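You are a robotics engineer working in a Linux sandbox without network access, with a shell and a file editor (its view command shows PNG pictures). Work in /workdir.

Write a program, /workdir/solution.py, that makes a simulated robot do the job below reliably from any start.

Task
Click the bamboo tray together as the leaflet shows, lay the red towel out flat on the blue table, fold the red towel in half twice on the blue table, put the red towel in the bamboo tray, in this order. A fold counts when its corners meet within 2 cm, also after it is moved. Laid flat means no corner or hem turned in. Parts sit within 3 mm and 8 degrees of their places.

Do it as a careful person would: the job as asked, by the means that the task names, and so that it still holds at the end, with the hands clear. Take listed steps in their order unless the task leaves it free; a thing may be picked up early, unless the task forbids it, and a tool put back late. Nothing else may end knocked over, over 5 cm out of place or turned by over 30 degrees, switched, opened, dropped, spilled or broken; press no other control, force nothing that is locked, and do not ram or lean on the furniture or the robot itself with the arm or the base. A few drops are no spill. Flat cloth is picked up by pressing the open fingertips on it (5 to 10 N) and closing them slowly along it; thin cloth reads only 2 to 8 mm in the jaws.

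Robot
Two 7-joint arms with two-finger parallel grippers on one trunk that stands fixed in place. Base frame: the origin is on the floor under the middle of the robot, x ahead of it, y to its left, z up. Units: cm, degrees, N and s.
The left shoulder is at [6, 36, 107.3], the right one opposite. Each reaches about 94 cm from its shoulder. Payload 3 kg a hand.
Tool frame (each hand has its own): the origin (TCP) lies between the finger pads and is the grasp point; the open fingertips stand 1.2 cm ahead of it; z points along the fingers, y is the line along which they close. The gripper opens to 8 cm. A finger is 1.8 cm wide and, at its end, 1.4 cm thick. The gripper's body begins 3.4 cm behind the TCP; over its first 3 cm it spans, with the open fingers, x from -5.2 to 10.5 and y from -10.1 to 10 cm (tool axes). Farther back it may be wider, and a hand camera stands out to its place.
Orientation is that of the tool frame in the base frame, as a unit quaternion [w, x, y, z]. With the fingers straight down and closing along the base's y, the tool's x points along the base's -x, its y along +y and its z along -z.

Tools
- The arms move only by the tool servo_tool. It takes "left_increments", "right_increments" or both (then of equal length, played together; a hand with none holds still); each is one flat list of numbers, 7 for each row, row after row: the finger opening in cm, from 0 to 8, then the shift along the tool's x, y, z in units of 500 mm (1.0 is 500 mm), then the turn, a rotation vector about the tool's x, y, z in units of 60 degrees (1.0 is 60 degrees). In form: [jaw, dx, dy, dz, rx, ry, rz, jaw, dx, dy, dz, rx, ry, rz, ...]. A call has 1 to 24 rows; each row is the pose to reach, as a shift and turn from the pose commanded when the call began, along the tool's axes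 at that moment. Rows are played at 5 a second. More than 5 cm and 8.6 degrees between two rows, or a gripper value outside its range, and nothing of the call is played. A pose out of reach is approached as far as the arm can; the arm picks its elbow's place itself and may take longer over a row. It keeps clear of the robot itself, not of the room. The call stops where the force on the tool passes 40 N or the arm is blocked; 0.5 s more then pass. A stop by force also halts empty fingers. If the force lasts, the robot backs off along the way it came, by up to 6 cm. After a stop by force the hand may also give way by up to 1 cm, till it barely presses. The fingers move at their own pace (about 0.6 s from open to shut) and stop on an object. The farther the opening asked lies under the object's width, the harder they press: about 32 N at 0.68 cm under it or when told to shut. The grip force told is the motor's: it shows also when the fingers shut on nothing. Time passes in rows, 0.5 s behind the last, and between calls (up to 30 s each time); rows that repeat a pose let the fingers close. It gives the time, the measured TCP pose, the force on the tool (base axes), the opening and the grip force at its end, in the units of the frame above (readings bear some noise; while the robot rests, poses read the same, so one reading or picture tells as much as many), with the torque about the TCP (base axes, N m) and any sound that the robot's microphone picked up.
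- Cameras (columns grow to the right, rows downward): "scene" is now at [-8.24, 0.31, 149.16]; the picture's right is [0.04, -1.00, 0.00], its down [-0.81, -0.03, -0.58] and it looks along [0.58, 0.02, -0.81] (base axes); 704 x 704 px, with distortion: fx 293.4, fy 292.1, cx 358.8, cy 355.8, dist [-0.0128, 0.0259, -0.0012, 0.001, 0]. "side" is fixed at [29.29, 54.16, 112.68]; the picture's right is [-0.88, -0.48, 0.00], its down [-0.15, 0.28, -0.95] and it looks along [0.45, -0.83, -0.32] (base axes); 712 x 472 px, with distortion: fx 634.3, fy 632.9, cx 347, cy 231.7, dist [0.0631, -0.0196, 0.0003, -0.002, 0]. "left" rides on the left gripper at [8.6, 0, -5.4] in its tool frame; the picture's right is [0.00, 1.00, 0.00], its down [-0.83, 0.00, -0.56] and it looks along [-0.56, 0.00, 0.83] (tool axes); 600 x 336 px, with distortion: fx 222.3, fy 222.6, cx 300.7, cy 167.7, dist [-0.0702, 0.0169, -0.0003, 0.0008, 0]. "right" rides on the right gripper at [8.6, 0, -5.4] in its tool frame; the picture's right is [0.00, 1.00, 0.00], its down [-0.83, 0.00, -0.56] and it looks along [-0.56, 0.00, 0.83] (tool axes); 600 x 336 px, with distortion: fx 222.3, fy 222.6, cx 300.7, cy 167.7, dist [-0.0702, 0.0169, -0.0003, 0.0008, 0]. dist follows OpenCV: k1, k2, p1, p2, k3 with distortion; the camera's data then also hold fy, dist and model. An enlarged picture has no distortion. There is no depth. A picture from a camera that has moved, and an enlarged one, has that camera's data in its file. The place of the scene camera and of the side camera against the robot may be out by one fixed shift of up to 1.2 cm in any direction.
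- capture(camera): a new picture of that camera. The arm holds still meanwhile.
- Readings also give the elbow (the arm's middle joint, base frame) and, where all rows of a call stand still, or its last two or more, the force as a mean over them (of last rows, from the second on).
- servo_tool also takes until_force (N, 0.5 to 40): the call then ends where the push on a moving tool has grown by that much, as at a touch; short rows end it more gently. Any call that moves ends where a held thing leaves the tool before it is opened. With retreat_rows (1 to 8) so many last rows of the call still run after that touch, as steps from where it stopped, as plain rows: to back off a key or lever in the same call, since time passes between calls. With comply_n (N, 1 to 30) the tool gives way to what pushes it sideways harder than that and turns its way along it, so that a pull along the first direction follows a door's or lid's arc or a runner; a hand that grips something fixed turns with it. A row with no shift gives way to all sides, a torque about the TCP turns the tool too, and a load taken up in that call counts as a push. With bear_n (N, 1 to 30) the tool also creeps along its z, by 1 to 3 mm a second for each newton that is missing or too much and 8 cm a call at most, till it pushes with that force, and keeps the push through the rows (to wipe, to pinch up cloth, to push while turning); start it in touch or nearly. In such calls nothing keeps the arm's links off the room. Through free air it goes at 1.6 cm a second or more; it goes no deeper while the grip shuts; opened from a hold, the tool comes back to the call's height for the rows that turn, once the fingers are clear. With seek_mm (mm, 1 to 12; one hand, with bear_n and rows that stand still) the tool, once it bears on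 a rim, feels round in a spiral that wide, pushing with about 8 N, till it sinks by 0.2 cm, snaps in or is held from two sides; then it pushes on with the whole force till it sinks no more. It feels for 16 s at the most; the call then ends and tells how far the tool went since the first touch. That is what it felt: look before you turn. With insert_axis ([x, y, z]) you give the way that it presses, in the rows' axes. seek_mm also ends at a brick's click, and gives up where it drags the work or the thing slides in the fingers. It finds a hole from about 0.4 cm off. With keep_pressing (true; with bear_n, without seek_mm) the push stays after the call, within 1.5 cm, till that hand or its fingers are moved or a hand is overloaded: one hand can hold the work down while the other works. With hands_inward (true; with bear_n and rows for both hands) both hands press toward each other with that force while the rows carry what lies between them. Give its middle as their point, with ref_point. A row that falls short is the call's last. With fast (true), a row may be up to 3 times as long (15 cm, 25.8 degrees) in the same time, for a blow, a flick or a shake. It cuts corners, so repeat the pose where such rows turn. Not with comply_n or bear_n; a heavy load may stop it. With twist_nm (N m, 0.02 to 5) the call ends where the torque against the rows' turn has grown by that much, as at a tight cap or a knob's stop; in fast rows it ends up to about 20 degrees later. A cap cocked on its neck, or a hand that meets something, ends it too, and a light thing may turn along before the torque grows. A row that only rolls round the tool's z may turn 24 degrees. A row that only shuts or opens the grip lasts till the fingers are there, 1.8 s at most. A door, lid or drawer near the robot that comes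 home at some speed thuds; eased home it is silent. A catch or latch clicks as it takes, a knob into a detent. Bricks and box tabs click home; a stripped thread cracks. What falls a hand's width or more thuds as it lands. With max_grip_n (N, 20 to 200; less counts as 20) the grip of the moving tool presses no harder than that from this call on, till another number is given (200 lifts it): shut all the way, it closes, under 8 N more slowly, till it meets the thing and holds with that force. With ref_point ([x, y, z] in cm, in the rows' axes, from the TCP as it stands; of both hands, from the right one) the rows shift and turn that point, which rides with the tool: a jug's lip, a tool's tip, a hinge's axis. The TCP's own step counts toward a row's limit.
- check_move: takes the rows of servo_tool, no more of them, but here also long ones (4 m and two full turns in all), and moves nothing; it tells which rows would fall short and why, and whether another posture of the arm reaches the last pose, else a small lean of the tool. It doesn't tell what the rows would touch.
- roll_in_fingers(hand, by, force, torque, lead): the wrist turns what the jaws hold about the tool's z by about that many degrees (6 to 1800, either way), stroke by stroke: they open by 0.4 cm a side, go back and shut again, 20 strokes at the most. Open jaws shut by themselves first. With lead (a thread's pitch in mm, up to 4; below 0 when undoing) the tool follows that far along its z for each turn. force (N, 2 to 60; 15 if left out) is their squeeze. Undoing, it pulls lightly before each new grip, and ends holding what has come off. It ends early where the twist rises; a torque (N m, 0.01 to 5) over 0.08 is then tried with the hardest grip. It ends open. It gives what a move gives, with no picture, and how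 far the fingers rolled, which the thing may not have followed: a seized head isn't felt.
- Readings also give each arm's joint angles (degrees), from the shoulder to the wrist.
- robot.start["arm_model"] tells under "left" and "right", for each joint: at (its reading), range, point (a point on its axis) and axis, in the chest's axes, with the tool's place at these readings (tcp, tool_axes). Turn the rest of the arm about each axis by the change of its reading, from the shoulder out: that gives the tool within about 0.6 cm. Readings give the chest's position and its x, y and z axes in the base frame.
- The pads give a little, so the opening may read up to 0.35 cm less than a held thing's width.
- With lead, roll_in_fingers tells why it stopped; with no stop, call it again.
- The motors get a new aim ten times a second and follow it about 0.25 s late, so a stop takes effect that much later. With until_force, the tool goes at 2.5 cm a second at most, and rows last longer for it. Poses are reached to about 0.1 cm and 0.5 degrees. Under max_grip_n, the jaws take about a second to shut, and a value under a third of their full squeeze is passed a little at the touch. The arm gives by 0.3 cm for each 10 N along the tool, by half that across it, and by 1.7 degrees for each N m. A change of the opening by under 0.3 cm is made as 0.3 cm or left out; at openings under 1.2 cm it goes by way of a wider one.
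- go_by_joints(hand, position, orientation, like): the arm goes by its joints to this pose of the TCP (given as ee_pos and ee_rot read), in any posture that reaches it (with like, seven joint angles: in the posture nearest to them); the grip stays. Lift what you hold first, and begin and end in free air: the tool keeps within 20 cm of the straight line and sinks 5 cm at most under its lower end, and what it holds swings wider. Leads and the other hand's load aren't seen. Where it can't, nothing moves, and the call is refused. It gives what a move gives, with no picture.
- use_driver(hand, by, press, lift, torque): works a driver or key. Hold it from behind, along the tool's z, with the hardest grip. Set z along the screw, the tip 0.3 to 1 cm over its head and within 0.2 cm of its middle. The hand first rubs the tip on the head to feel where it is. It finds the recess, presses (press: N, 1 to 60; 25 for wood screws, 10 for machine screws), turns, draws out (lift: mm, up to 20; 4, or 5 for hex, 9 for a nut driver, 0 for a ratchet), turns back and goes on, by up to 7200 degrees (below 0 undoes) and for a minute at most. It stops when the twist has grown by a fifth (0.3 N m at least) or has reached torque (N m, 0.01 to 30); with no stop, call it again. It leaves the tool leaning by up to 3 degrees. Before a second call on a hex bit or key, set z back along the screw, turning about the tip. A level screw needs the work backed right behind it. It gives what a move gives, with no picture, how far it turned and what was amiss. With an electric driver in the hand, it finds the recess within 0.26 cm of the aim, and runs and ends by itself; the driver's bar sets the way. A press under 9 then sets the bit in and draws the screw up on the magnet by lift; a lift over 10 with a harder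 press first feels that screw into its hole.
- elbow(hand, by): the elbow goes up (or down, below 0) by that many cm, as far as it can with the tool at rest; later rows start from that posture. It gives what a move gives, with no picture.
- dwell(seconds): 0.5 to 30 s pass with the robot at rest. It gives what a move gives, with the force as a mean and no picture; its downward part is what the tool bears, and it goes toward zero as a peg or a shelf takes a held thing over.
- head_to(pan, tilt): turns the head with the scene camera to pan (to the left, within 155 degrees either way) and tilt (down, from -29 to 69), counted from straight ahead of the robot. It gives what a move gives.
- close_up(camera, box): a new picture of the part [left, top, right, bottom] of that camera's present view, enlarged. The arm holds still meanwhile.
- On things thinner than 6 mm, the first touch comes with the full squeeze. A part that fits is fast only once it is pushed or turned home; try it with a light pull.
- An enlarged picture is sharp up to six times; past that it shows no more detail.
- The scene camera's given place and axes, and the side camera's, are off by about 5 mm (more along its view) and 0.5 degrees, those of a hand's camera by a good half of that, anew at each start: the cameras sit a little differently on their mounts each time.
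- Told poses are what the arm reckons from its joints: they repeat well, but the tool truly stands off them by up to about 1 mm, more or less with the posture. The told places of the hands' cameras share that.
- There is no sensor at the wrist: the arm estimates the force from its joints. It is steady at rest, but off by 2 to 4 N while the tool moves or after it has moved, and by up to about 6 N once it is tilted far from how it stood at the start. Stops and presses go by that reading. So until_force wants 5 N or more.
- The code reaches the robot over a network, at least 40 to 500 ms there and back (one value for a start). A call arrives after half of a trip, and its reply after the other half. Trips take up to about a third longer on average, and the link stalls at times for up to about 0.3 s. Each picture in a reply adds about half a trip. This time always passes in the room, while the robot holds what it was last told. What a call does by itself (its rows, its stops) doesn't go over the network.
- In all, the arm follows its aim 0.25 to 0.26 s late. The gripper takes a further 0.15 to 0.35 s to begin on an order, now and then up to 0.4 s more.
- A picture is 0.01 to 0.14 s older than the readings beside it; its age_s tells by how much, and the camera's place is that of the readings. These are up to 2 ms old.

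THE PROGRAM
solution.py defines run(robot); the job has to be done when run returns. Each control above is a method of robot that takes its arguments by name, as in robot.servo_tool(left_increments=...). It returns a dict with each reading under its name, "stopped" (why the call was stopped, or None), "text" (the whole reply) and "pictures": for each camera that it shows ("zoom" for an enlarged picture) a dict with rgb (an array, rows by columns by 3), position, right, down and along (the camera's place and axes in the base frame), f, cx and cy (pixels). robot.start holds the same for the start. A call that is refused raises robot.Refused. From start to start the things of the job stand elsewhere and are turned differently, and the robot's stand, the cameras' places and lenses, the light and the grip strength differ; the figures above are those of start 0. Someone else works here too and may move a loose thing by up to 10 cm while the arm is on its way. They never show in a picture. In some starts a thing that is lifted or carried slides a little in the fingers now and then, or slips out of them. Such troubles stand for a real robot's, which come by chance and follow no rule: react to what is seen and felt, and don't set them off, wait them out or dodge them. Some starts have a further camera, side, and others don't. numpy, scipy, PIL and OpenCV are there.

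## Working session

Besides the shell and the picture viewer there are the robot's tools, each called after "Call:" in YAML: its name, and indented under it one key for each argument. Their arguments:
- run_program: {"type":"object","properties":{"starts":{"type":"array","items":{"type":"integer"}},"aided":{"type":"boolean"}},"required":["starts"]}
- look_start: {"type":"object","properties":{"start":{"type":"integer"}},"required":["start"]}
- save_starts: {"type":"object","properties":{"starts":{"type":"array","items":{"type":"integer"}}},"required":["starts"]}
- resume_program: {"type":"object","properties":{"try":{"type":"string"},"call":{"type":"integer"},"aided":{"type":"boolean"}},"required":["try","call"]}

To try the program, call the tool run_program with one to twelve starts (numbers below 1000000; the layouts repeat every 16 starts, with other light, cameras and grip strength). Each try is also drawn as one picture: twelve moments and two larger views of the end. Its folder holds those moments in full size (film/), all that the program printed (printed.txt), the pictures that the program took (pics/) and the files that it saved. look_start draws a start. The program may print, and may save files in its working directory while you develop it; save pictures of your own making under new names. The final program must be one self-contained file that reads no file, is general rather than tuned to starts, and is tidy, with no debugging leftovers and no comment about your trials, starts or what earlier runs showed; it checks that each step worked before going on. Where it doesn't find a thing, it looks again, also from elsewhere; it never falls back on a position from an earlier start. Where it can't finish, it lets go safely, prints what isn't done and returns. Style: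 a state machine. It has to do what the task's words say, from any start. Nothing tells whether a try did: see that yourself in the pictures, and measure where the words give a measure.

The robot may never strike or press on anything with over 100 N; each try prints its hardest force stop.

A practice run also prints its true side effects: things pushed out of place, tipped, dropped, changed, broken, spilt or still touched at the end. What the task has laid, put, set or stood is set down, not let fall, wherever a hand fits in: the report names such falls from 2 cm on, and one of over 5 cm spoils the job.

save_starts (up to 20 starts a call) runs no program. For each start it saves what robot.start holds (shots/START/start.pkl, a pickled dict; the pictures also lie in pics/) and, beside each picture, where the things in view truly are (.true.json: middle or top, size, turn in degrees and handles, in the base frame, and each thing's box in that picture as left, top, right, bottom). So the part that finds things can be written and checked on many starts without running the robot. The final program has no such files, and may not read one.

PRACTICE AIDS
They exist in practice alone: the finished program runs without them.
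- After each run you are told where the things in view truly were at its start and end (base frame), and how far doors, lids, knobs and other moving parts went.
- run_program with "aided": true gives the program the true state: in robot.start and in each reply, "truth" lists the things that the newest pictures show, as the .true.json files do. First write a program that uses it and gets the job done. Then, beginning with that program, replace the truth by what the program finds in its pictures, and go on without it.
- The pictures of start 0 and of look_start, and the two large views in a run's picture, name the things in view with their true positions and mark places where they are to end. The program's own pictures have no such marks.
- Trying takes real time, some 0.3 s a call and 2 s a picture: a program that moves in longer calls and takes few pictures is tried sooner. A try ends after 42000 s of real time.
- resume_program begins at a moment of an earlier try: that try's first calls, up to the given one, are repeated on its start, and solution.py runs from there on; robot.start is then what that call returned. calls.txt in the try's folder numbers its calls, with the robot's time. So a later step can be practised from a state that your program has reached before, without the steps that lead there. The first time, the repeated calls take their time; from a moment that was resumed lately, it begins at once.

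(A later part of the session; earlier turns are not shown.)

View /workdir/dev/m.png

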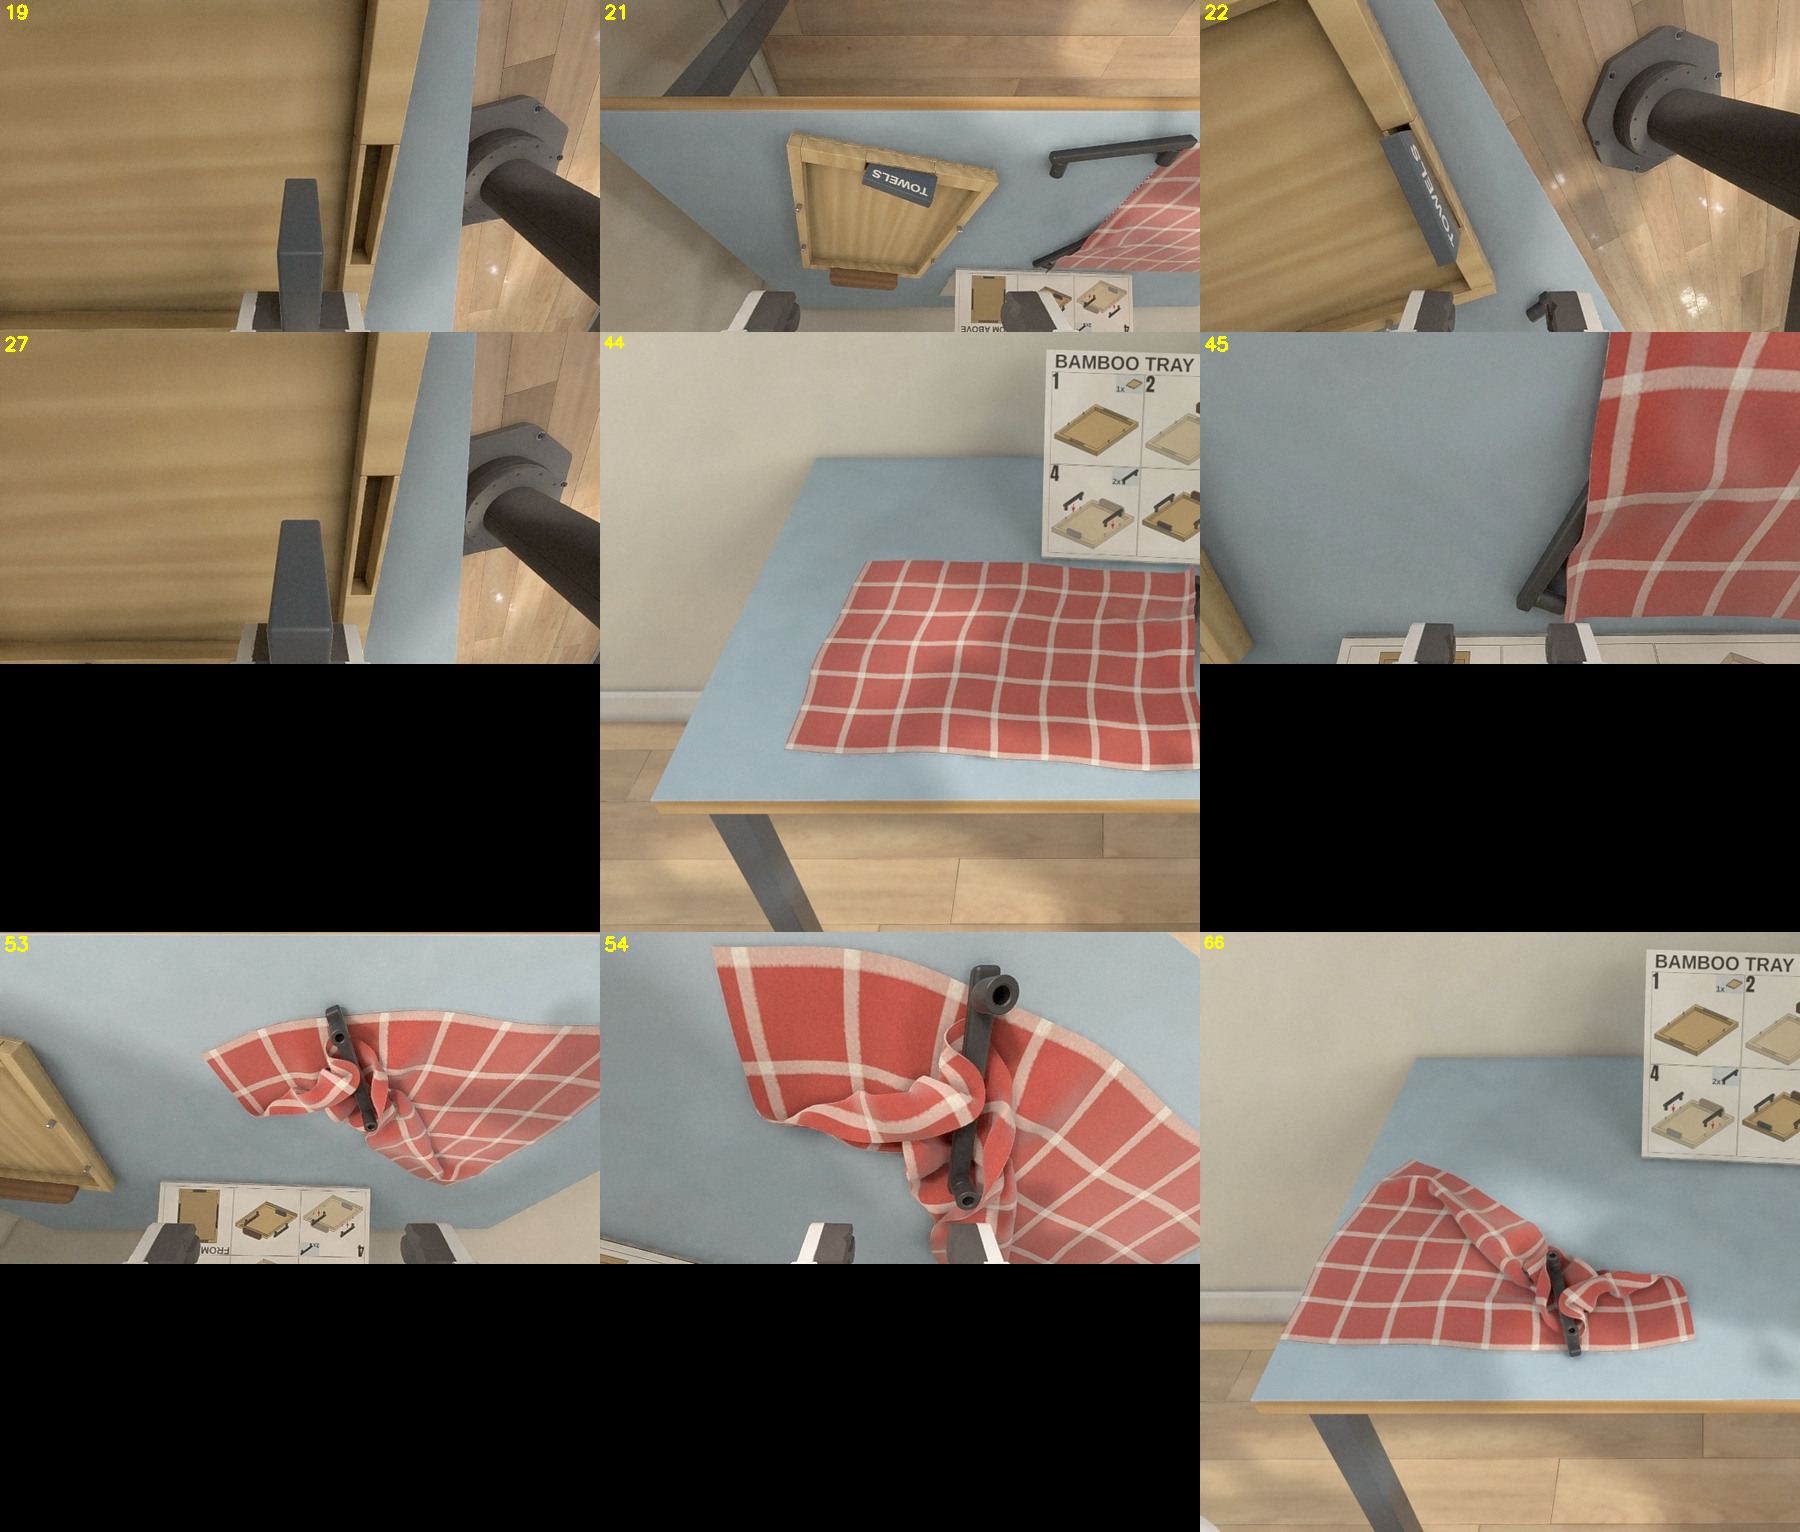

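```bash
cd /workdir && cp -r src src_040 2>/dev/null; wc -l src/*.py && cat src/h_assembly.py
```

```text
    99 src/a_geo.py
   108 src/b_shapes.py
   208 src/c_view.py
   149 src/d_find.py
   215 src/e_arms.py
    39 src/f_eyes.py
   141 src/g_place.py
   387 src/h_assembly.py
   646 src/i_towel.py
    61 src/z_job.py
  2053 total


# ---------------------------------------------------------------- putting the tray together

def top_grip(kind, along=0.0):
    """The tool in the frame of a standing part that it holds from above."""
    return hand_at((along, 0, SHAPES[kind].high[2] - 0.5), 0)


class Assembly(Workplace):
    """The states that click the parts into the tray. The right hand does the work, the left helps."""

    fumbled = None              # where the next part lay when the fingers last failed to take it
    bared = 0                   # how often the towel was drawn off a part
    mirages = ()                # places where a close look showed no part after all

    @property
    def kind(self):
        """The part of the leaflet's next step."""
        return next(kind for k, (kind, _) in enumerate(SITES) if k not in self.seated)

    def open_table(self, points):
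        """Which points lie on the bare table within the right hand's reach."""
        return self.bare(points, 1) & (np.linalg.norm((points - shoulder("right"))[..., :2], axis=-1) < 94)

    def parts_in(self, view, inside):
        """The loose parts that a view shows on the table, or inside the tray, as (score, kind, pose)."""
        if inside:
            kinds = [self.kind]
            where = spot(self.tray), TOP + FLOOR, lambda points: in_tray(self.tray, points)
        else:
            kinds = sorted((kind for k, (kind, _) in enumerate(SITES) if k not in self.seated), key="block".__eq__)
            where = spot(self.table) + 30 * X, TOP, self.open_table
        found, known = [], self.seated_parts()
        for kind in kinds:
            pose, score = find_part(view, kind, *where, self.tray, known)
            if score > 0.6 and (kind == self.kind or score < 1): log("  seen", view.n, kind, score, *(() if pose is None else (spot(pose), is_lying(pose), versus(view, kind, pose))))  #DEV
            if score > 0.7:
                red = sample(view.colour("towel"), view.project(carry(pose, SHAPES[kind].core))).mean()
                if red > 0.03: log("  red", red)  #DEV
                doubt = 0.25 * sum(np.linalg.norm(middle_of(kind, pose) - point) < 3 for point in self.mirages)
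                found.append((score * (red < 0.12) - doubt, kind, pose))
                known = known + [(SHAPES[kind], pose)]
        return found

    def part_near(self, view, point):
        """The next part's pose and score in a view of the right hand: on the table, in the tray or at its site."""
        kind, tray = self.kind, self.tray
        known = [self.own_hand(), *self.seated_parts(), *((SHAPES[other], at) for other, at in self.loose[1:])]
        found = [find_part(view, kind, point, floor, lambda p: region(p) & (np.linalg.norm(p - point, axis=-1) < 20), tray, known)
                 for floor, region in ((TOP, self.open_table), (TOP + FLOOR, lambda p: in_tray(tray, p, -2)))]
        colour = part_colour(view, kind, point, tray)
        found += [search(view, SHAPES[kind], [tray @ site], cells((-0.4, 0.5), (-0.4, 0.5), 0.2), colour, 0.2, 1, known)
                  for k, (other, site) in enumerate(SITES) if other == kind and k not in self.seated
                  if sample(colour, view.project(carry(tray @ site, SHAPES[kind].core))).mean() > 0.6]
        log("  near", view.n, *((round(s, 2), spot(p), is_lying(p), versus(view, kind, p)) for p, s in found if s > 0.4))  #DEV
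        return max(found, key=lambda item: item[1])

    def find_again(self):
        """Look from above for the part that was last under the right hand."""
        point = spot(self.arms.pose("right")) * [1, 1, 0] + TOP * Z
        self.arms.park(jaw=8.0)
        self.follow_tray()
        self.arms.travel({"right": looking_at(point, 33, 180, 22)})
        pose, score = self.part_near(self.eyes.hand("right"), point)
        if score < 0.6:
            return self.find_parts
        self.loose[0] = self.kind, pose
        return self.pick

    def looks_for_parts(self):
        """Ever wider looks for the parts; each gives what it shows and the score that ends the search."""
        (x, y, _), front, middle = spot(self.tray), self.front, self.table[1, 3]
        yield self.parts_in(self.eyes.scene((front, front + 48), (middle - 36, middle + 26)), False), SURE
        yield self.parts_in(self.eyes.scene((x - 20, x + 20), (y - 20, y + 20)), True), SURE
        for aside in (-36, 36):
            yield self.parts_in(self.eyes.scene((front, front + 60), (middle + aside - 32, middle + aside + 32)), False), 1.1
        for heading in (270, 200) if self.kind != "rail" else ():
            self.arms.travel({"right": looking_at((front + 26, middle - 6, TOP), 38, heading, 0)})
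            yield self.parts_in(self.eyes.hand("right"), False), 1.15

    def find_parts(self):
        """Find the next part; if it shows nowhere, the towel may lie on it."""
        self.arms.park(jaw=8.0)
        self.follow_tray()
        seen, best = [], 0
        for found, enough in self.looks_for_parts():
            seen = sorted(seen + found, key=lambda item: (item[1] != self.kind, -item[0]))
            best = max([score for score, kind, _ in seen if kind == self.kind], default=0)
            if best > enough:
                break
        self.loose = []
        for _, kind, pose in seen:
            if all(np.linalg.norm(middle_of(kind, pose) - middle_of(*other)) > 2.5 for other in self.loose):
                self.loose.append((kind, pose))
        return self.draw_tray_near if best > (SURE if self.kind == "rail" else 0.8) else self.draw_towel_aside

    def draw_tray_near(self):
        """Slide the tray toward the robot if its far side is out of easy reach."""
        def effort(tray):
            return max(min(strain("right", tray @ site @ flip @ top_grip(kind)) for flip in (np.eye(4), HALF_TURN))
                       for k, (kind, site) in enumerate(SITES) if k not in self.seated)

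        log("  effort", effort(self.tray))  #DEV
        if effort(self.tray) > 0.05 and not in_tray(self.tray, spot(self.loose[0][1])):
            options = [(3 * effort(tray) + 0.02 * np.linalg.norm(way), tray)
                       for way in cells((-20, 0), (-6, 7), 2.0) for tray in [shift(*way) @ self.tray]
                       if on_table(self.table, carry(tray, TRAY_BODY.corners), 1).all()]
            for cost, tray in sorted(options, key=lambda item: item[0]):
                if cost < 3 * effort(self.tray) and self.way_is_clear(tray):
                    log("  slide", spot(self.tray), spot(tray), effort(tray))  #DEV
                    self.slide_tray(tray)
                    break
        return self.pick

    def plan_grasp(self, pose, lift=0.0):
        """The best way to take the next part: the tool's pose, the opening, the part's pose in the tool, the room."""
        kind, lying, others = self.kind, is_lying(pose), self.obstacles()
        shape, middle, heading = SHAPES[kind], middle_of(kind, pose), bearing(pose[:3, 0])
        openings = [{"rail": 3.6, "board": 7.2, "block": 6.2}[kind]] if lying else [3.6, 2.4]
        height = middle[2] - shape.high[1] + TIP + 0.15 + lift if lying else pose[2, 3] + shape.high[2] - 0.5
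        tilts = (0, 8, -8) if kind == "rail" else (0,) if lying else (0, 8, -8, 16, -16, 24, -24, 32, -32)
        hands, options = {opening: hand_shape(opening) for opening in openings}, []
        for flip, along, lean, tilt, opening in itertools.product(
                (0, 180), (0, 1.2, -1.2, 2.4, -2.4), (0, 10, -10, 20, -20), tilts, openings):
            if lying and (along < 0 or lean < 0):
                continue
            corner = 0.9 * abs(np.sin(np.radians(lean))) + lying * (opening / 2 + 1.4) * abs(np.sin(np.radians(tilt)))
            square = hand_at((*middle[:2], height + corner), heading + flip) @ shift(along, 0, 0)
            tool = square @ turn(X, tilt) @ turn(Y, -lean)
            cost = strain("right", tool) + abs(along) / shape.high[0] + abs(lean) / 50 + abs(tilt) / (30 - 20 * lying)
            cost += abs(winding("right", tool)) / 2000 + (openings[0] - opening) / 2
            options.append((cost, tool, opening, inverse(square @ turn(Y, -lean)) @ pose))
        least, best = np.inf, None
        for cost, tool, opening, held in sorted(options, key=lambda item: item[0]):
            if cost >= least:
                break
            room = min(gap(hands[opening], tool, others), carry(tool, hands[opening].prisms[0].corners)[:, 2].min() - TOP)
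            cost += 2 * max(0, 1.2 - room) + 5 * max(0, 0.3 - room)
            if cost < least:
                least, best = cost, (tool, opening, held, room)
        log("  grasp", least, "room", best[3], best[1], spot(best[0]), slant(best[0]), winding("right", best[0]))  #DEV
        return best

    def pick(self):
        """Look at the next part from close by, take it and lift it."""
        arms, (kind, pose) = self.arms, self.loose[0]
        tool, opening, _, _ = self.plan_grasp(pose)
        aside = tool[:3, 1] * np.sign(tool[:3, 1] @ (shoulder("right") - spot(tool))) * [1, 1, 0]
        arms.travel({"right": shift(*(4.5 * aside + 9 * Z)) @ tool}, jaw=max(opening, 3.6))
        view = self.eyes.hand("right")
        hidden = [self.own_hand()] + [(SHAPES[other], at) for other, at in self.loose[1:]]
        pose, score = search(view, SHAPES[kind], [slid(pose, (0, 0, yaw)) for yaw in range(-12, 13, 3)],
                             cells((-2, 2.1), (-2, 2.1), 0.25), part_colour(view, kind, spot(pose), self.tray), 0.25, 2, hidden)
        log("  close", view.n, score, difference(self.loose[0][1], pose)[[0, 1, 5]], versus(view, kind, pose))  #DEV
        if score < SURE:
            other, merit = self.part_near(view, spot(pose))
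            if merit > max(0.75, score + 0.2):
                self.loose[0] = kind, other
                return self.pick
            if score < 0.55:
                self.mirages += (middle_of(*self.loose[0]),)
                return self.find_parts
        self.loose[0] = kind, pose
        if self.bared < 2 and sample(view.colour("towel"), view.project(carry(pose, SHAPES[kind].core))).mean() > 0.08:
            return self.draw_towel_aside
        around = view.project(middle_of(kind, pose) + cells((-5, 5), (-5, 5), 0.5, -0.6))
        tool, opening, held, room = self.plan_grasp(pose, 0.35 * (sample(view.colour("towel"), around).mean() > 0.03))
        if room < 0.15 or self.fumbled is not None and np.linalg.norm(middle_of(kind, pose) - self.fumbled) < 2:
            return self.shove
        self.fumbled = middle_of(kind, pose)
        above = tool @ shift(0, 0, -5)
        arms.travel({"right": above}, height=above[2, 3] + 4, step=4.5, jaw=opening)
        if not arms.move("right", tool, step=1.5, until_force=10):
            raise Trouble(f"the fingers do not get down round the {kind}")
        arms.grip(["right"], 0)
        across = {"rail": 1.0}.get(kind, SHAPES[kind].high[2]) if is_lying(pose) else 1.3
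        log("  gripped", arms.width("right"), arms.reading["right_finger_force"], arms.force("right"))  #DEV
        if abs(arms.width("right") - across) > 0.35:
            arms.grip(["right"], opening)
            raise Trouble(f"the {kind} is not squarely in the fingers")
        self.held, self.fumbled = held, None
        arms.move("right", raised(tool, 2.5), raised(shift(*(aside * 1.5)) @ tool, 9), step=3)
        self.check_hold()
        return self.stand_up if is_lying(pose) else self.align

    def shove(self):
        """Press on a part that is hard to take, and slide it to where the fingers have room round it."""
        arms, (kind, pose), others = self.arms, self.loose[0], self.obstacles()
        top = np.r_[middle_of(kind, pose)[:2], carry(pose, SHAPES[kind].points)[:, 2].max()]
        open_hand, shut_hand = hand_shape(6), hand_shape(0)
        inward = toward(bearing(shoulder("right") - top))
        start = max((tips_at(top, bearing(pose[:3, 0]) + quarter, lean * inward)
                     for quarter in range(0, 360, 90) for lean in (0, 12, 24, 36)),
                    key=lambda tool: (min(1, gap(shut_hand, tool, others)) - strain("right", tool)
                                      - np.linalg.norm(slant(tool)) / 100))

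        def merit(way):
            grasps = [tips_at(top + way - 1.1 * Z, bearing(pose[:3, 0]) + flip) for flip in (0, 180)]
            return (max(min(1.5, gap(open_hand, tool, others)) - strain("right", tool) for tool in grasps)
                    + sum(min(1.5, gap(SHAPES[kind], shift(*(way * share)) @ pose, others)) for share in (0.3, 0.65, 1))
                    - 9 * (not on_table(self.table, top + way, 5)) - np.linalg.norm(way) / 30)

        way = max((far * toward(angle) for far in (4, 7, 11) for angle in range(0, 360, 20)), key=merit)
        self.fumbled = None
        arms.travel({"right": raised(start, 5)}, height=top[2] + 9, step=4.5, jaw=0)
        if not arms.move("right", raised(start, -0.6), step=0.5, until_force=6):
            touch = arms.pose("right")
            arms.play({"right": [(0, shift(*(way * share)) @ touch) for share in np.r_[0, 0, np.linspace(0, 1, 12)]]}, bear_n=6)
        log("  shoved", top, way, tips(arms.pose("right")), arms.force("right"))  #DEV
        arms.rise(["right"], 8)
        return self.find_again

    def check_hold(self):
        if self.arms.width("right") < 0.6:
            raise Trouble(f"the {self.kind} has slipped out of the fingers")

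    def stand_up(self):
        """Turn a lying part upright: the left hand takes its end and rolls it, the right takes it anew."""
        arms, kind = self.arms, self.kind
        shape = SHAPES[kind]
        way = np.sign(self.held[0, 0])                       # the part's x along the tool's x, or against it
        level = hand_at((min(self.front + 19, 61), -6, TOP + 17), -75)
        flat = motion(np.r_[0, 0, 0, 0, np.degrees(np.arcsin(way * self.held[2, 0])), 0])
        arms.travel({"right": raised(level @ flat, -7)}, height=TOP + 10, step=4.5)
        arms.move("right", level @ flat, rest=1)
        part = arms.pose("right") @ self.held @ (np.eye(4) if way > 0 else HALF_TURN)
        reach = shape.high[0] - 1.1
        hold = shift(-reach, 0, 2.7 if kind == "rail" else shape.middle[2]) @ turn(Y, 90) @ HALF_TURN
        roll = -90 * np.sign(part[:3, 2] @ np.cross(level[:3, 0], Z))
        lying = part @ shift(*shape.middle) @ turn(X, -4 * np.sign(part[2, 1]) * (kind == "rail")) @ shift(*-shape.middle)
        left = lying @ hold
        ready = turn(left[:3, 2], roll) @ left
        ready = placed(ready, spot(left) - 12 * left[:3, 2])
        arms.travel({"left": hand_at(spot(ready) + [0, 12, 8], 180)}, jaw=5.8 if kind == "rail" else 4.5)
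        if not (arms.move("left", ready, step=9) and arms.move("left", left @ shift(0, 0, -5), step=9, rest=1)
                and arms.move("left", left, step=2.5, rest=1, until_force=14)):
            raise Trouble("the left hand does not reach the part")
        arms.grip(["left"], 0)
        log("  left holds", arms.width("left"), arms.force("left"), arms.force("right"))  #DEV
        if abs(arms.width("left") - 1.3) > 0.35:
            raise Trouble(f"the left hand has missed the {kind}")
        arms.grip(["right"], 8.0)
        self.held = None
        upright = placed(ready, spot(left))
        right = upright @ inverse(hold) @ top_grip(kind, max(0, 4.5 - reach))
        arms.move("right", raised(right, 4))
        arms.move("left", upright, step=9, rest=1)
        arms.move("right", right, jaw=4.0, step=1.5, rest=1)
        arms.grip(["right"], 0)
        log("  right holds", arms.width("right"), arms.force("left"), arms.force("right"))  #DEV
        if abs(arms.width("right") - 1.3) > 0.35:
            raise Trouble(f"the right hand has missed the {kind}")
        self.held = inverse(arms.pose("right")) @ arms.pose("left") @ inverse(hold)
        arms.grip(["left"], 4.5)
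        arms.move("left", upright @ shift(0, 0, -10), hand_at(spot(ready) + [0, 12, 8], 180), step=9)
        return self.align

    def held_in(self, view):
        """The held part's pose in the tool as the hand's camera shows it; it may have slid in the fingers."""
        tool, hidden, fits = self.arms.pose("right"), [self.own_hand()], []
        for along, pitch in itertools.product((0, 0.3, -0.3, 0.9, -0.9), (0, 8, -8)):
            def held(n):
                return motion([along + n[0], n[1], n[2], 0, pitch + n[3], 0]) @ self.held

            numbers, (share,) = fit(lambda n: [(view, view.camera, SHAPES[self.kind], tool @ held(n), hidden)],
                                    np.array([0.5, 0.1, 0.4, 3] if pitch else [0.5, 0.1, 0.1, 0.25]), (14, 6, 3, 2))
            fits.append((share - 0.02 * abs(along) - 0.12 * bool(pitch), held(numbers)))
        share, held = max(fits, key=lambda item: item[0])
        log("  held", view.n, share, difference(np.eye(4), held @ inverse(self.held))[[0, 1, 2, 4]], "before", versus(view, self.kind, tool @ self.held), "after", versus(view, self.kind, tool @ held))  #DEV
        pickle.dump((view.n, self.kind, self.held, self.tray), open("held.pkl", "ab"))  #DEV
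        if share < 0.4:
            raise Trouble(f"the {self.kind} sits askew in the fingers")
        return held

    def align(self):
        """Carry the held part to its place, and see from high and from low how the tray and the part stand."""
        arms, kind = self.arms, self.kind

        def cost(item):
            tool = self.tray @ item[1] @ inverse(self.held)
            crowded = max(0, 1 - gap(hand_shape(2), tool, self.surroundings(self.loose[1:])))
            unwinding = abs(winding("right", tool) - winding("right", arms.pose("right")))
            return strain("right", tool) + 3 * crowded + unwinding / 900

        def look(aside, height):
            inward = unit((spot(self.tray) - spot(self.tray @ site)) * [1, 1, 0])
            goal = placed(self.tray @ site, spot(self.tray @ site) * [1, 1, 0] + aside * inward + (TOP + RIM + height) * Z)
            arms.travel({"right": goal @ inverse(self.held)}, height=TOP + 13, step=4.5)
            self.check_hold()
            return self.eyes.hand("right")

        def hidden():
            return [self.own_hand(), (SHAPES[kind], arms.pose("right") @ self.held), *self.seated_parts()]

        self.site = min(((k, site @ flip) for k, (other, site) in enumerate(SITES) for flip in (np.eye(4), HALF_TURN)
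                         if other == kind and k not in self.seated), key=cost)
        site = self.site[1]
        self.tray = self.tray_in(look(10, 12), hidden())
        view = look(4, 3.5)
        self.held = self.held_in(view)
        numbers, (share,) = fit(lambda n: [(view, view.camera, TRAY_WITH_PINS, slid(self.tray, n), hidden())],
                                np.array([0.2, 0.2, 0.5]), (6, 4, 2.5, 2))
        self.tray = slid(self.tray, numbers)
        log("  low", share, numbers, versus(view, "tray", self.tray))  #DEV
        return self.insert if share > 0.4 else self.align

    def enter_slot(self, site):
        """Dip one corner into the slot, bring it up against its side and its end, and swing the rest in after it."""
        arms, length, grip = self.arms, SHAPES[self.kind].high[0], inverse(self.held)
        end = np.sign(grip[0, 3] + 0.5 * grip[0, 0])
        side = np.sign(site[:3, 1] @ (shoulder("right") - spot(site)))

        def dipped(depth, back, aside, roll, rise=0.8):
            """The tool's pose with the leading corner that deep and that far from its place."""
            corner = np.array([end * length, side * 0.6, 0])
            return (site @ shift(*(corner + [-end * back, -side * aside, RIM - FLOOR - depth]))
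                    @ turn(Y, end * np.degrees(rise / length)) @ turn(X, -side * roll) @ shift(*-corner) @ grip)

        arms.move("right", dipped(-1.5, 0.7, 0.3, 10), dipped(-0.4, 0.7, 0.3, 10), step=2, rest=2)
        arms.move("right", dipped(0.27, 0.7, 0.3, 10), dipped(0.3, 0.7, 0.3, 10), dipped(0.42, 0.7, -0.2, 10),
                  *(dipped(0.7 - roll / 40, 0.7, -0.15, roll) for roll in (8, 6, 4, 2, 0)),
                  dipped(0.7, -0.2, -0.05, 0), step=0.17)
        log("  slid", difference(dipped(0.7, -0.2, -0.05, 0), arms.pose("right")), arms.force("right"))  #DEV
        arms.move("right", *(dipped(0.7, max(-0.5, 0.6 * rise - 0.68), -0.05, 0, rise) for rise in np.linspace(0.7, 0, 8)),
                  dipped(1.6, -0.45, -0.05, 0, 0), step=0.2, until_force=12)
        log("  swung", difference(dipped(1.6, -0.1, -0.05, 0, 0), arms.pose("right")), arms.force("right"))  #DEV
        arms.play({"right": [(0, arms.pose("right"))] * 5}, bear_n=12)

    def enter_pins(self, site):
        """Lower the rail's feet onto the pins, feeling round if they land on top, and press till it clicks."""
        arms, home, clicks = self.arms, site @ inverse(self.held), self.arms.clicks
        arms.move("right", raised(home, 2.5), raised(home, 1.5), step=2, rest=2)
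        arms.move("right", raised(home, 0.55), step=0.2, until_force=5)
        log("  eased", difference(home, arms.pose("right")), arms.force("right"))  #DEV
        if arms.pose("right")[2, 3] > home[2, 3] + 0.68:
            arms.play({"right": [(0, arms.pose("right"))] * 3}, bear_n=10, seek_mm=3, insert_axis=(-home[2, :3]).tolist())
            log("  sought", difference(home, arms.pose("right")), arms.force("right"), extra(arms.reading))  #DEV
        for force in (12, 22, 30):
            if arms.clicks == clicks and arms.pose("right")[2, 3] < home[2, 3] + 0.75:
                arms.play({"right": [(0, arms.pose("right"))] * 6}, bear_n=force)
                log("  pressed", force, difference(home, arms.pose("right")), arms.force("right"))  #DEV
        if arms.clicks == clicks and arms.pose("right")[2, 3] < home[2, 3] + 0.4:
            arms.move("right", raised(arms.pose("right"), -1.6), step=0.08)
            log("  forced", difference(home, arms.pose("right")), arms.force("right"))  #DEV
        if arms.clicks == clicks:
            raise Trouble("the rail has not clicked home")

    def insert(self):
        """Put the held part in, check that it is home and let go of it."""
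        arms, kind = self.arms, self.kind
        index, site = self.site[0], self.tray @ self.site[1]
        if kind == "rail":
            self.enter_pins(site)
        else:
            self.enter_slot(site)
            log("  home", difference(site @ inverse(self.held), arms.pose("right")), arms.force("right"))  #DEV
            if abs(difference(site, arms.pose("right") @ self.held)[2]) > 0.35:
                raise Trouble(f"the {kind} has not gone down into its slot")
        arms.grip(["right"], 4.0)
        self.held = None
        self.seated.append(index)
        self.loose = []
        arms.rise(["right"], 8)
        view = self.eyes.hand("right")  #DEV
        pickle.dump((view.n, kind, site, self.tray), open("seat.pkl", "ab"))  #DEV
        log("  seated", view.n, versus(view, kind, site), versus(view, "tray", self.tray))  #DEV
        return self.carry_on

    def put_part_down(self):
        """Set a part that a hand still holds down in the tray, or under the left hand on the table."""
        arms = self.arms
        holding = [hand for hand in HANDS if arms.jaw[hand] == 0 and arms.width(hand) > 0.6]
        if "right" in holding and self.held is not None:
            if arms.pose("left")[2, 2] > -0.5:
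                arms.grip(["left"], 5.0)
                arms.move("left", arms.pose("left") @ shift(0, 0, -12))
            arms.move("right", raised(arms.pose("right"), 4), step=1)
            if arms.width("right") > 0.6 and arms.reading["stopped"] is None:
                heading = wrap(bearing(self.tray[:3, 0]), 200, 180)
                arms.travel({"right": hand_at(spot(self.tray) + 9 * Z, heading)}, height=TOP + 14, step=4.5)
            holding = ["right"]
        for hand in holding[::-1]:
            arms.move(hand, placed(arms.pose(hand), [*spot(arms.pose(hand))[:2], TOP + 1.5]), step=0.5, until_force=6)
            arms.grip([hand], min(8.0, arms.width(hand) + 2.5))
            arms.move(hand, arms.pose(hand) @ shift(0, 0, -6), step=2)
        self.held = None
```

```bash
cd /workdir && cat src/z_job.py && cat src/d_find.py
```

```text
# ---------------------------------------------------------------- the job

ATTEMPTS = 12                   # how often one step is tried


class Job(Assembly, Laundry):
    """The state machine: each state is a method that gives the next state, or None at the end."""

    calibrated = False

    def carry_on(self):
        """Go on with the first step that is not done yet."""
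        if not self.calibrated:
            return self.look_round
        if len(self.seated) < len(SITES):
            return self.find_parts
        return self.check_stowed if self.laid_in else self.clear_table

    def recover(self):
        """Put down what the hands hold and take them out of the way."""
        if len(self.seated) == len(SITES):
            self.put_towel_down()
        else:
            self.put_part_down()
            if self.loose and self.loose[0][0] == self.kind and self.arms.pose("right")[2, 3] < TOP + 30:
                return self.find_again
        self.arms.park(jaw=8.0)
        return self.carry_on

    def give_up(self):
        """Say what is left to do, and leave the work in a safe state."""
        steps = [f"click in the {kind}" for k, (kind, _) in enumerate(SITES) if k not in self.seated]
        steps += ["lay the towel flat", "fold it", "fold it again", "put it in the tray"][self.folds + bool(self.folds):]
        print("Not done: " + ", ".join(steps) + ".")
        try:
            self.recover()
            self.arms.park()
        except (Trouble, self.arms.robot.Refused) as trouble:
            print(f"The hands could not be taken clear: {trouble}")

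    def work(self):
        state, visits = self.carry_on, collections.Counter()
        while state:
            key = state.__name__, len(self.seated), self.folds
            visits[key] += state not in (self.carry_on, self.judge_towel, self.smooth)
            if state not in (self.carry_on, self.judge_towel): log("==", *key)  #DEV
            if V.over(self): return  #DEV
            if visits[key] > ATTEMPTS:
                return self.give_up()
            try:
                state = state()
            except (Trouble, self.arms.robot.Refused) as trouble:
                print(f"{state.__name__}: {trouble}")
                log("TROUBLE", trouble)  #DEV
                state = self.recover


def run(robot):
    Job(robot).work()


# ---------------------------------------------------------------- finding things

def cells(x, y, step, height=0.0):
    return grid(np.arange(*x, step), np.arange(*y, step), [height])


def on_table(table, points, margin=0.0):
    local = carry(inverse(table), points)
    return (np.abs(local[..., 0] - TABLE_SIZE[0] / 2) < TABLE_SIZE[0] / 2 - margin) & (
        np.abs(local[..., 1]) < TABLE_SIZE[1] / 2 - margin)


def patches(view, wanted, height, step, join=1):
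    """Connected patches of a mask on the level plane at a height, as points, largest first."""
    xs, ys = np.arange(15, 120, step), np.arange(-90, 90, step)
    points = grid(xs, ys, [height]).reshape(len(xs), len(ys), 3)
    mask = wanted(points, view.project(points)).astype(np.uint8)
    count, labels = cv2.connectedComponents(cv2.morphologyEx(mask, cv2.MORPH_CLOSE, disc(join)))
    return sorted((points[labels == k] for k in range(1, count)), key=len, reverse=True)


def find_table(view):
    """The table's pose: its origin is the middle of its front edge."""
    return search(view, TABLE, [shift(0, 0, TOP)], cells((20, 60), (-35, 35), 0.7), view.colour("table"), 0.7)


def find_leaflet(view, table):
    poses = [table @ turn(Z, yaw) for yaw in np.arange(-24, 25, 3.0)]
    return search(view, LEAFLET, poses, cells((28, 62), (-42, 42), 1.0), view.colour("paper"), 1.0)


def find_tray(view, table):
    colour = view.colour("tray")
    found = patches(view, lambda p, uv: (sample(colour, uv) > 0.5) & on_table(table, p, 2.5), TOP + RIM / 2, 0.5)
    if not found:
        return None, 0.0
    (x, y), _, yaw = cv2.minAreaRect(found[0][:, :2].astype(np.float32))
    poses = [shift(x, y, TOP) @ turn(Z, yaw + quarter + extra) for quarter in range(0, 360, 90) for extra in (-3, 0, 3)]
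    return search(view, TRAY, poses, cells((-4, 4.1), (-4, 4.1), 0.5), colour, 0.5, count=2)


def resting(kind, lying, yaw, floor=TOP):
    """The pose of a part whose middle is over the base origin, standing or lying on its side."""
    shape = SHAPES[kind]
    height = shape.high[1] if lying else shape.middle[2]
    return shift(0, 0, floor + height) @ turn(Z, yaw) @ turn(X, (94 if kind == "rail" else 90) * lying) @ shift(*-shape.middle)


def middle_of(kind, pose):
    return carry(pose, SHAPES[kind].middle)


def is_lying(pose):
    return pose[2, 2] < 0.7


def covered(view, things, margin):
    """A mask of the pixels that known things (shape, pose) take up, with a margin in pixels."""
    mask = np.zeros(view.light.shape, np.uint8)
    for shape, pose in things:
        for prism in shape.prisms:
            corners = view.project(carry(pose, prism.corners))
            cv2.fillConvexPoly(mask, cv2.convexHull(np.rint(np.clip(corners, -9999, 9999)).astype(np.int32)), 1)
    return cv2.dilate(mask, disc(margin)) > 0


def towel_mask(view, scale):
    """The red of the towel and the cream lines in it, but not dark things that lie on it."""
    red = cv2.morphologyEx((view.colour("towel") > 0.5).astype(np.uint8), cv2.MORPH_OPEN, disc(1))
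    around = blur(view.light * red, 2 * scale) / (blur(red.astype(np.float32), 2 * scale) + 1e-6)
    lines = (view.light > around + 0.1) | (view.colour("towel") > 0.2)
    return (cv2.morphologyEx(red, cv2.MORPH_CLOSE, disc(1.2 * scale)) > 0) & lines


def in_tray(tray, points, margin=0.0):
    local = carry(inverse(tray), points)
    return (np.abs(local[..., 0]) < 14.4 - margin) & (np.abs(local[..., 1]) < 11 - margin)


def part_colour(view, kind, point, tray):
    """Where a view has the colour of a part; in front of the tray, the part has to stand out from bamboo."""
    differs = ramp(view.red - 0.3 * view.yellow, 0.22, 0.27) if kind == "board" else ramp(view.yellow, 0.36, 0.26)
    return np.where(covered(view, [(TRAY, tray)], 0), differs, view.colour(kind, view.scale(point)))


def find_part(view, kind, middle, floor, region, tray, others):
    """The likeliest pose of a kind of part in a region of a floor, and its score; others are known things."""
    scale = view.scale(middle)
    unexplained = ~covered(view, others + [(TRAY, tray)] * int(floor == TOP), 3)
    free = unexplained & ~towel_mask(view, scale)
    colour = part_colour(view, kind, middle, tray) * free
    edges = blur(np.abs(view.grain(1)) * free, 0.6 * scale)
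    hint = (blur(colour, 1) > 0.5) & (edges > 0.06)
    if kind == "block":
        hint |= (edges > 0.15) & free & (view.colour("table") > 0.5)
    found = [(None, 0.0)]
    for lying in (False, True):
        poses = [resting(kind, lying, yaw, floor) for yaw in range(0, 360 if lying else 180, 5)]
        for patch in patches(view, lambda points, uv: sample(hint, uv) & region(points),
                             middle_of(kind, poses[0])[2], 0.45, 3)[:5]:
            if len(patch) > 15:
                found.append(search(view, SHAPES[kind], poses, patch * [1, 1, 0], colour, 0.45, 3, (), unexplained))
    return max(found, key=lambda item: item[1])


def widest_four(hull):
    """The four points of a convex ring that span the largest area: near left, near right, far right, far left."""
    lever = np.cross(hull[None, :, None] - hull[:, None, None], hull[None, None] - hull[:, None, None])[..., 2]
    a, c = np.unravel_index(np.ptp(lever, axis=2).argmax(), lever.shape[:2])
    four = hull[[a, lever[a, c].argmin(), c, lever[a, c].argmax()]]
    return max((np.roll(four, k, 0) for k in range(4)),
               key=lambda ring: sum(corner @ toward(135 + 90 * k) for k, corner in enumerate(ring)))


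class Outline:
    """The towel as it shows from above: its area, its four outermost corners in turn and how it fills them."""

    def __init__(self, view, place, height=TOP, step=0.25):
        xs, ys = np.arange(place.front - 12, place.front + 72, step), np.arange(-85, 85, step)
        points = grid(xs, ys, [height]).reshape(len(xs), len(ys), 3)
        uv = view.project(points).astype(np.float32)
        red, blue = (cv2.remap(view.colour(name).astype(np.float32), uv, None, cv2.INTER_LINEAR) > 0.5
                     for name in ("towel", "table"))
        red = cv2.morphologyEx(red.astype(np.uint8), cv2.MORPH_OPEN, disc(1))
        hem = (cv2.dilate(red, disc(1.3 / step)) > 0) & ~blue & place.bare(points, 0.4)
        mask = cv2.morphologyEx(red | hem, cv2.MORPH_CLOSE, disc(0.8 / step))
        rims, _ = cv2.findContours(mask, cv2.RETR_EXTERNAL, cv2.CHAIN_APPROX_NONE)
        rim = max(rims, key=cv2.contourArea, default=None)
        if rim is None or cv2.contourArea(rim) * step ** 2 < 60:
            raise Trouble("the towel is not in sight")
        self.cloth = points[cv2.drawContours(0 * mask, [rim], 0, 1, -1) > 0]
        self.rim = points[rim[:, 0, 1], rim[:, 0, 0]]
        self.area = len(self.cloth) * step ** 2
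        self.corners = widest_four(self.rim[cv2.convexHull(rim, returnPoints=False)[:, 0]])
        self.sides = np.linalg.norm(np.roll(self.corners, -1, 0) - self.corners, axis=1)
        self.first = int(self.sides[1::2].sum() > self.sides[::2].sum())        # the first long side
        within = np.linalg.norm(self.cloth - self.corners[:, None], axis=2) < 7
        self.flaws = np.abs(within.sum(1) * step ** 2 - 43)
        self.dent = -Prism(self.corners - Z * 50, Z * 100).distance(self.rim).min()
        redness = blur(red.astype(np.float32), 0.4 / step)[rim[:, 0, 1], rim[:, 0, 0]]
        self.white_side = np.sign(np.cov(redness, self.rim[:, 0])[0, 1])        # 1: the white hem is in front; -1: behind

    def square_corner(self, k):
        """A corner of an outline that lies square to the table, from the two edges that meet in it."""
        near = self.rim[np.linalg.norm(self.rim - self.corners[k], axis=1) < 6]
        outward = toward(135 + 90 * k).round() + Z
        return np.sort(near * outward, 0)[-len(near) // 3:].mean(0) * outward
```

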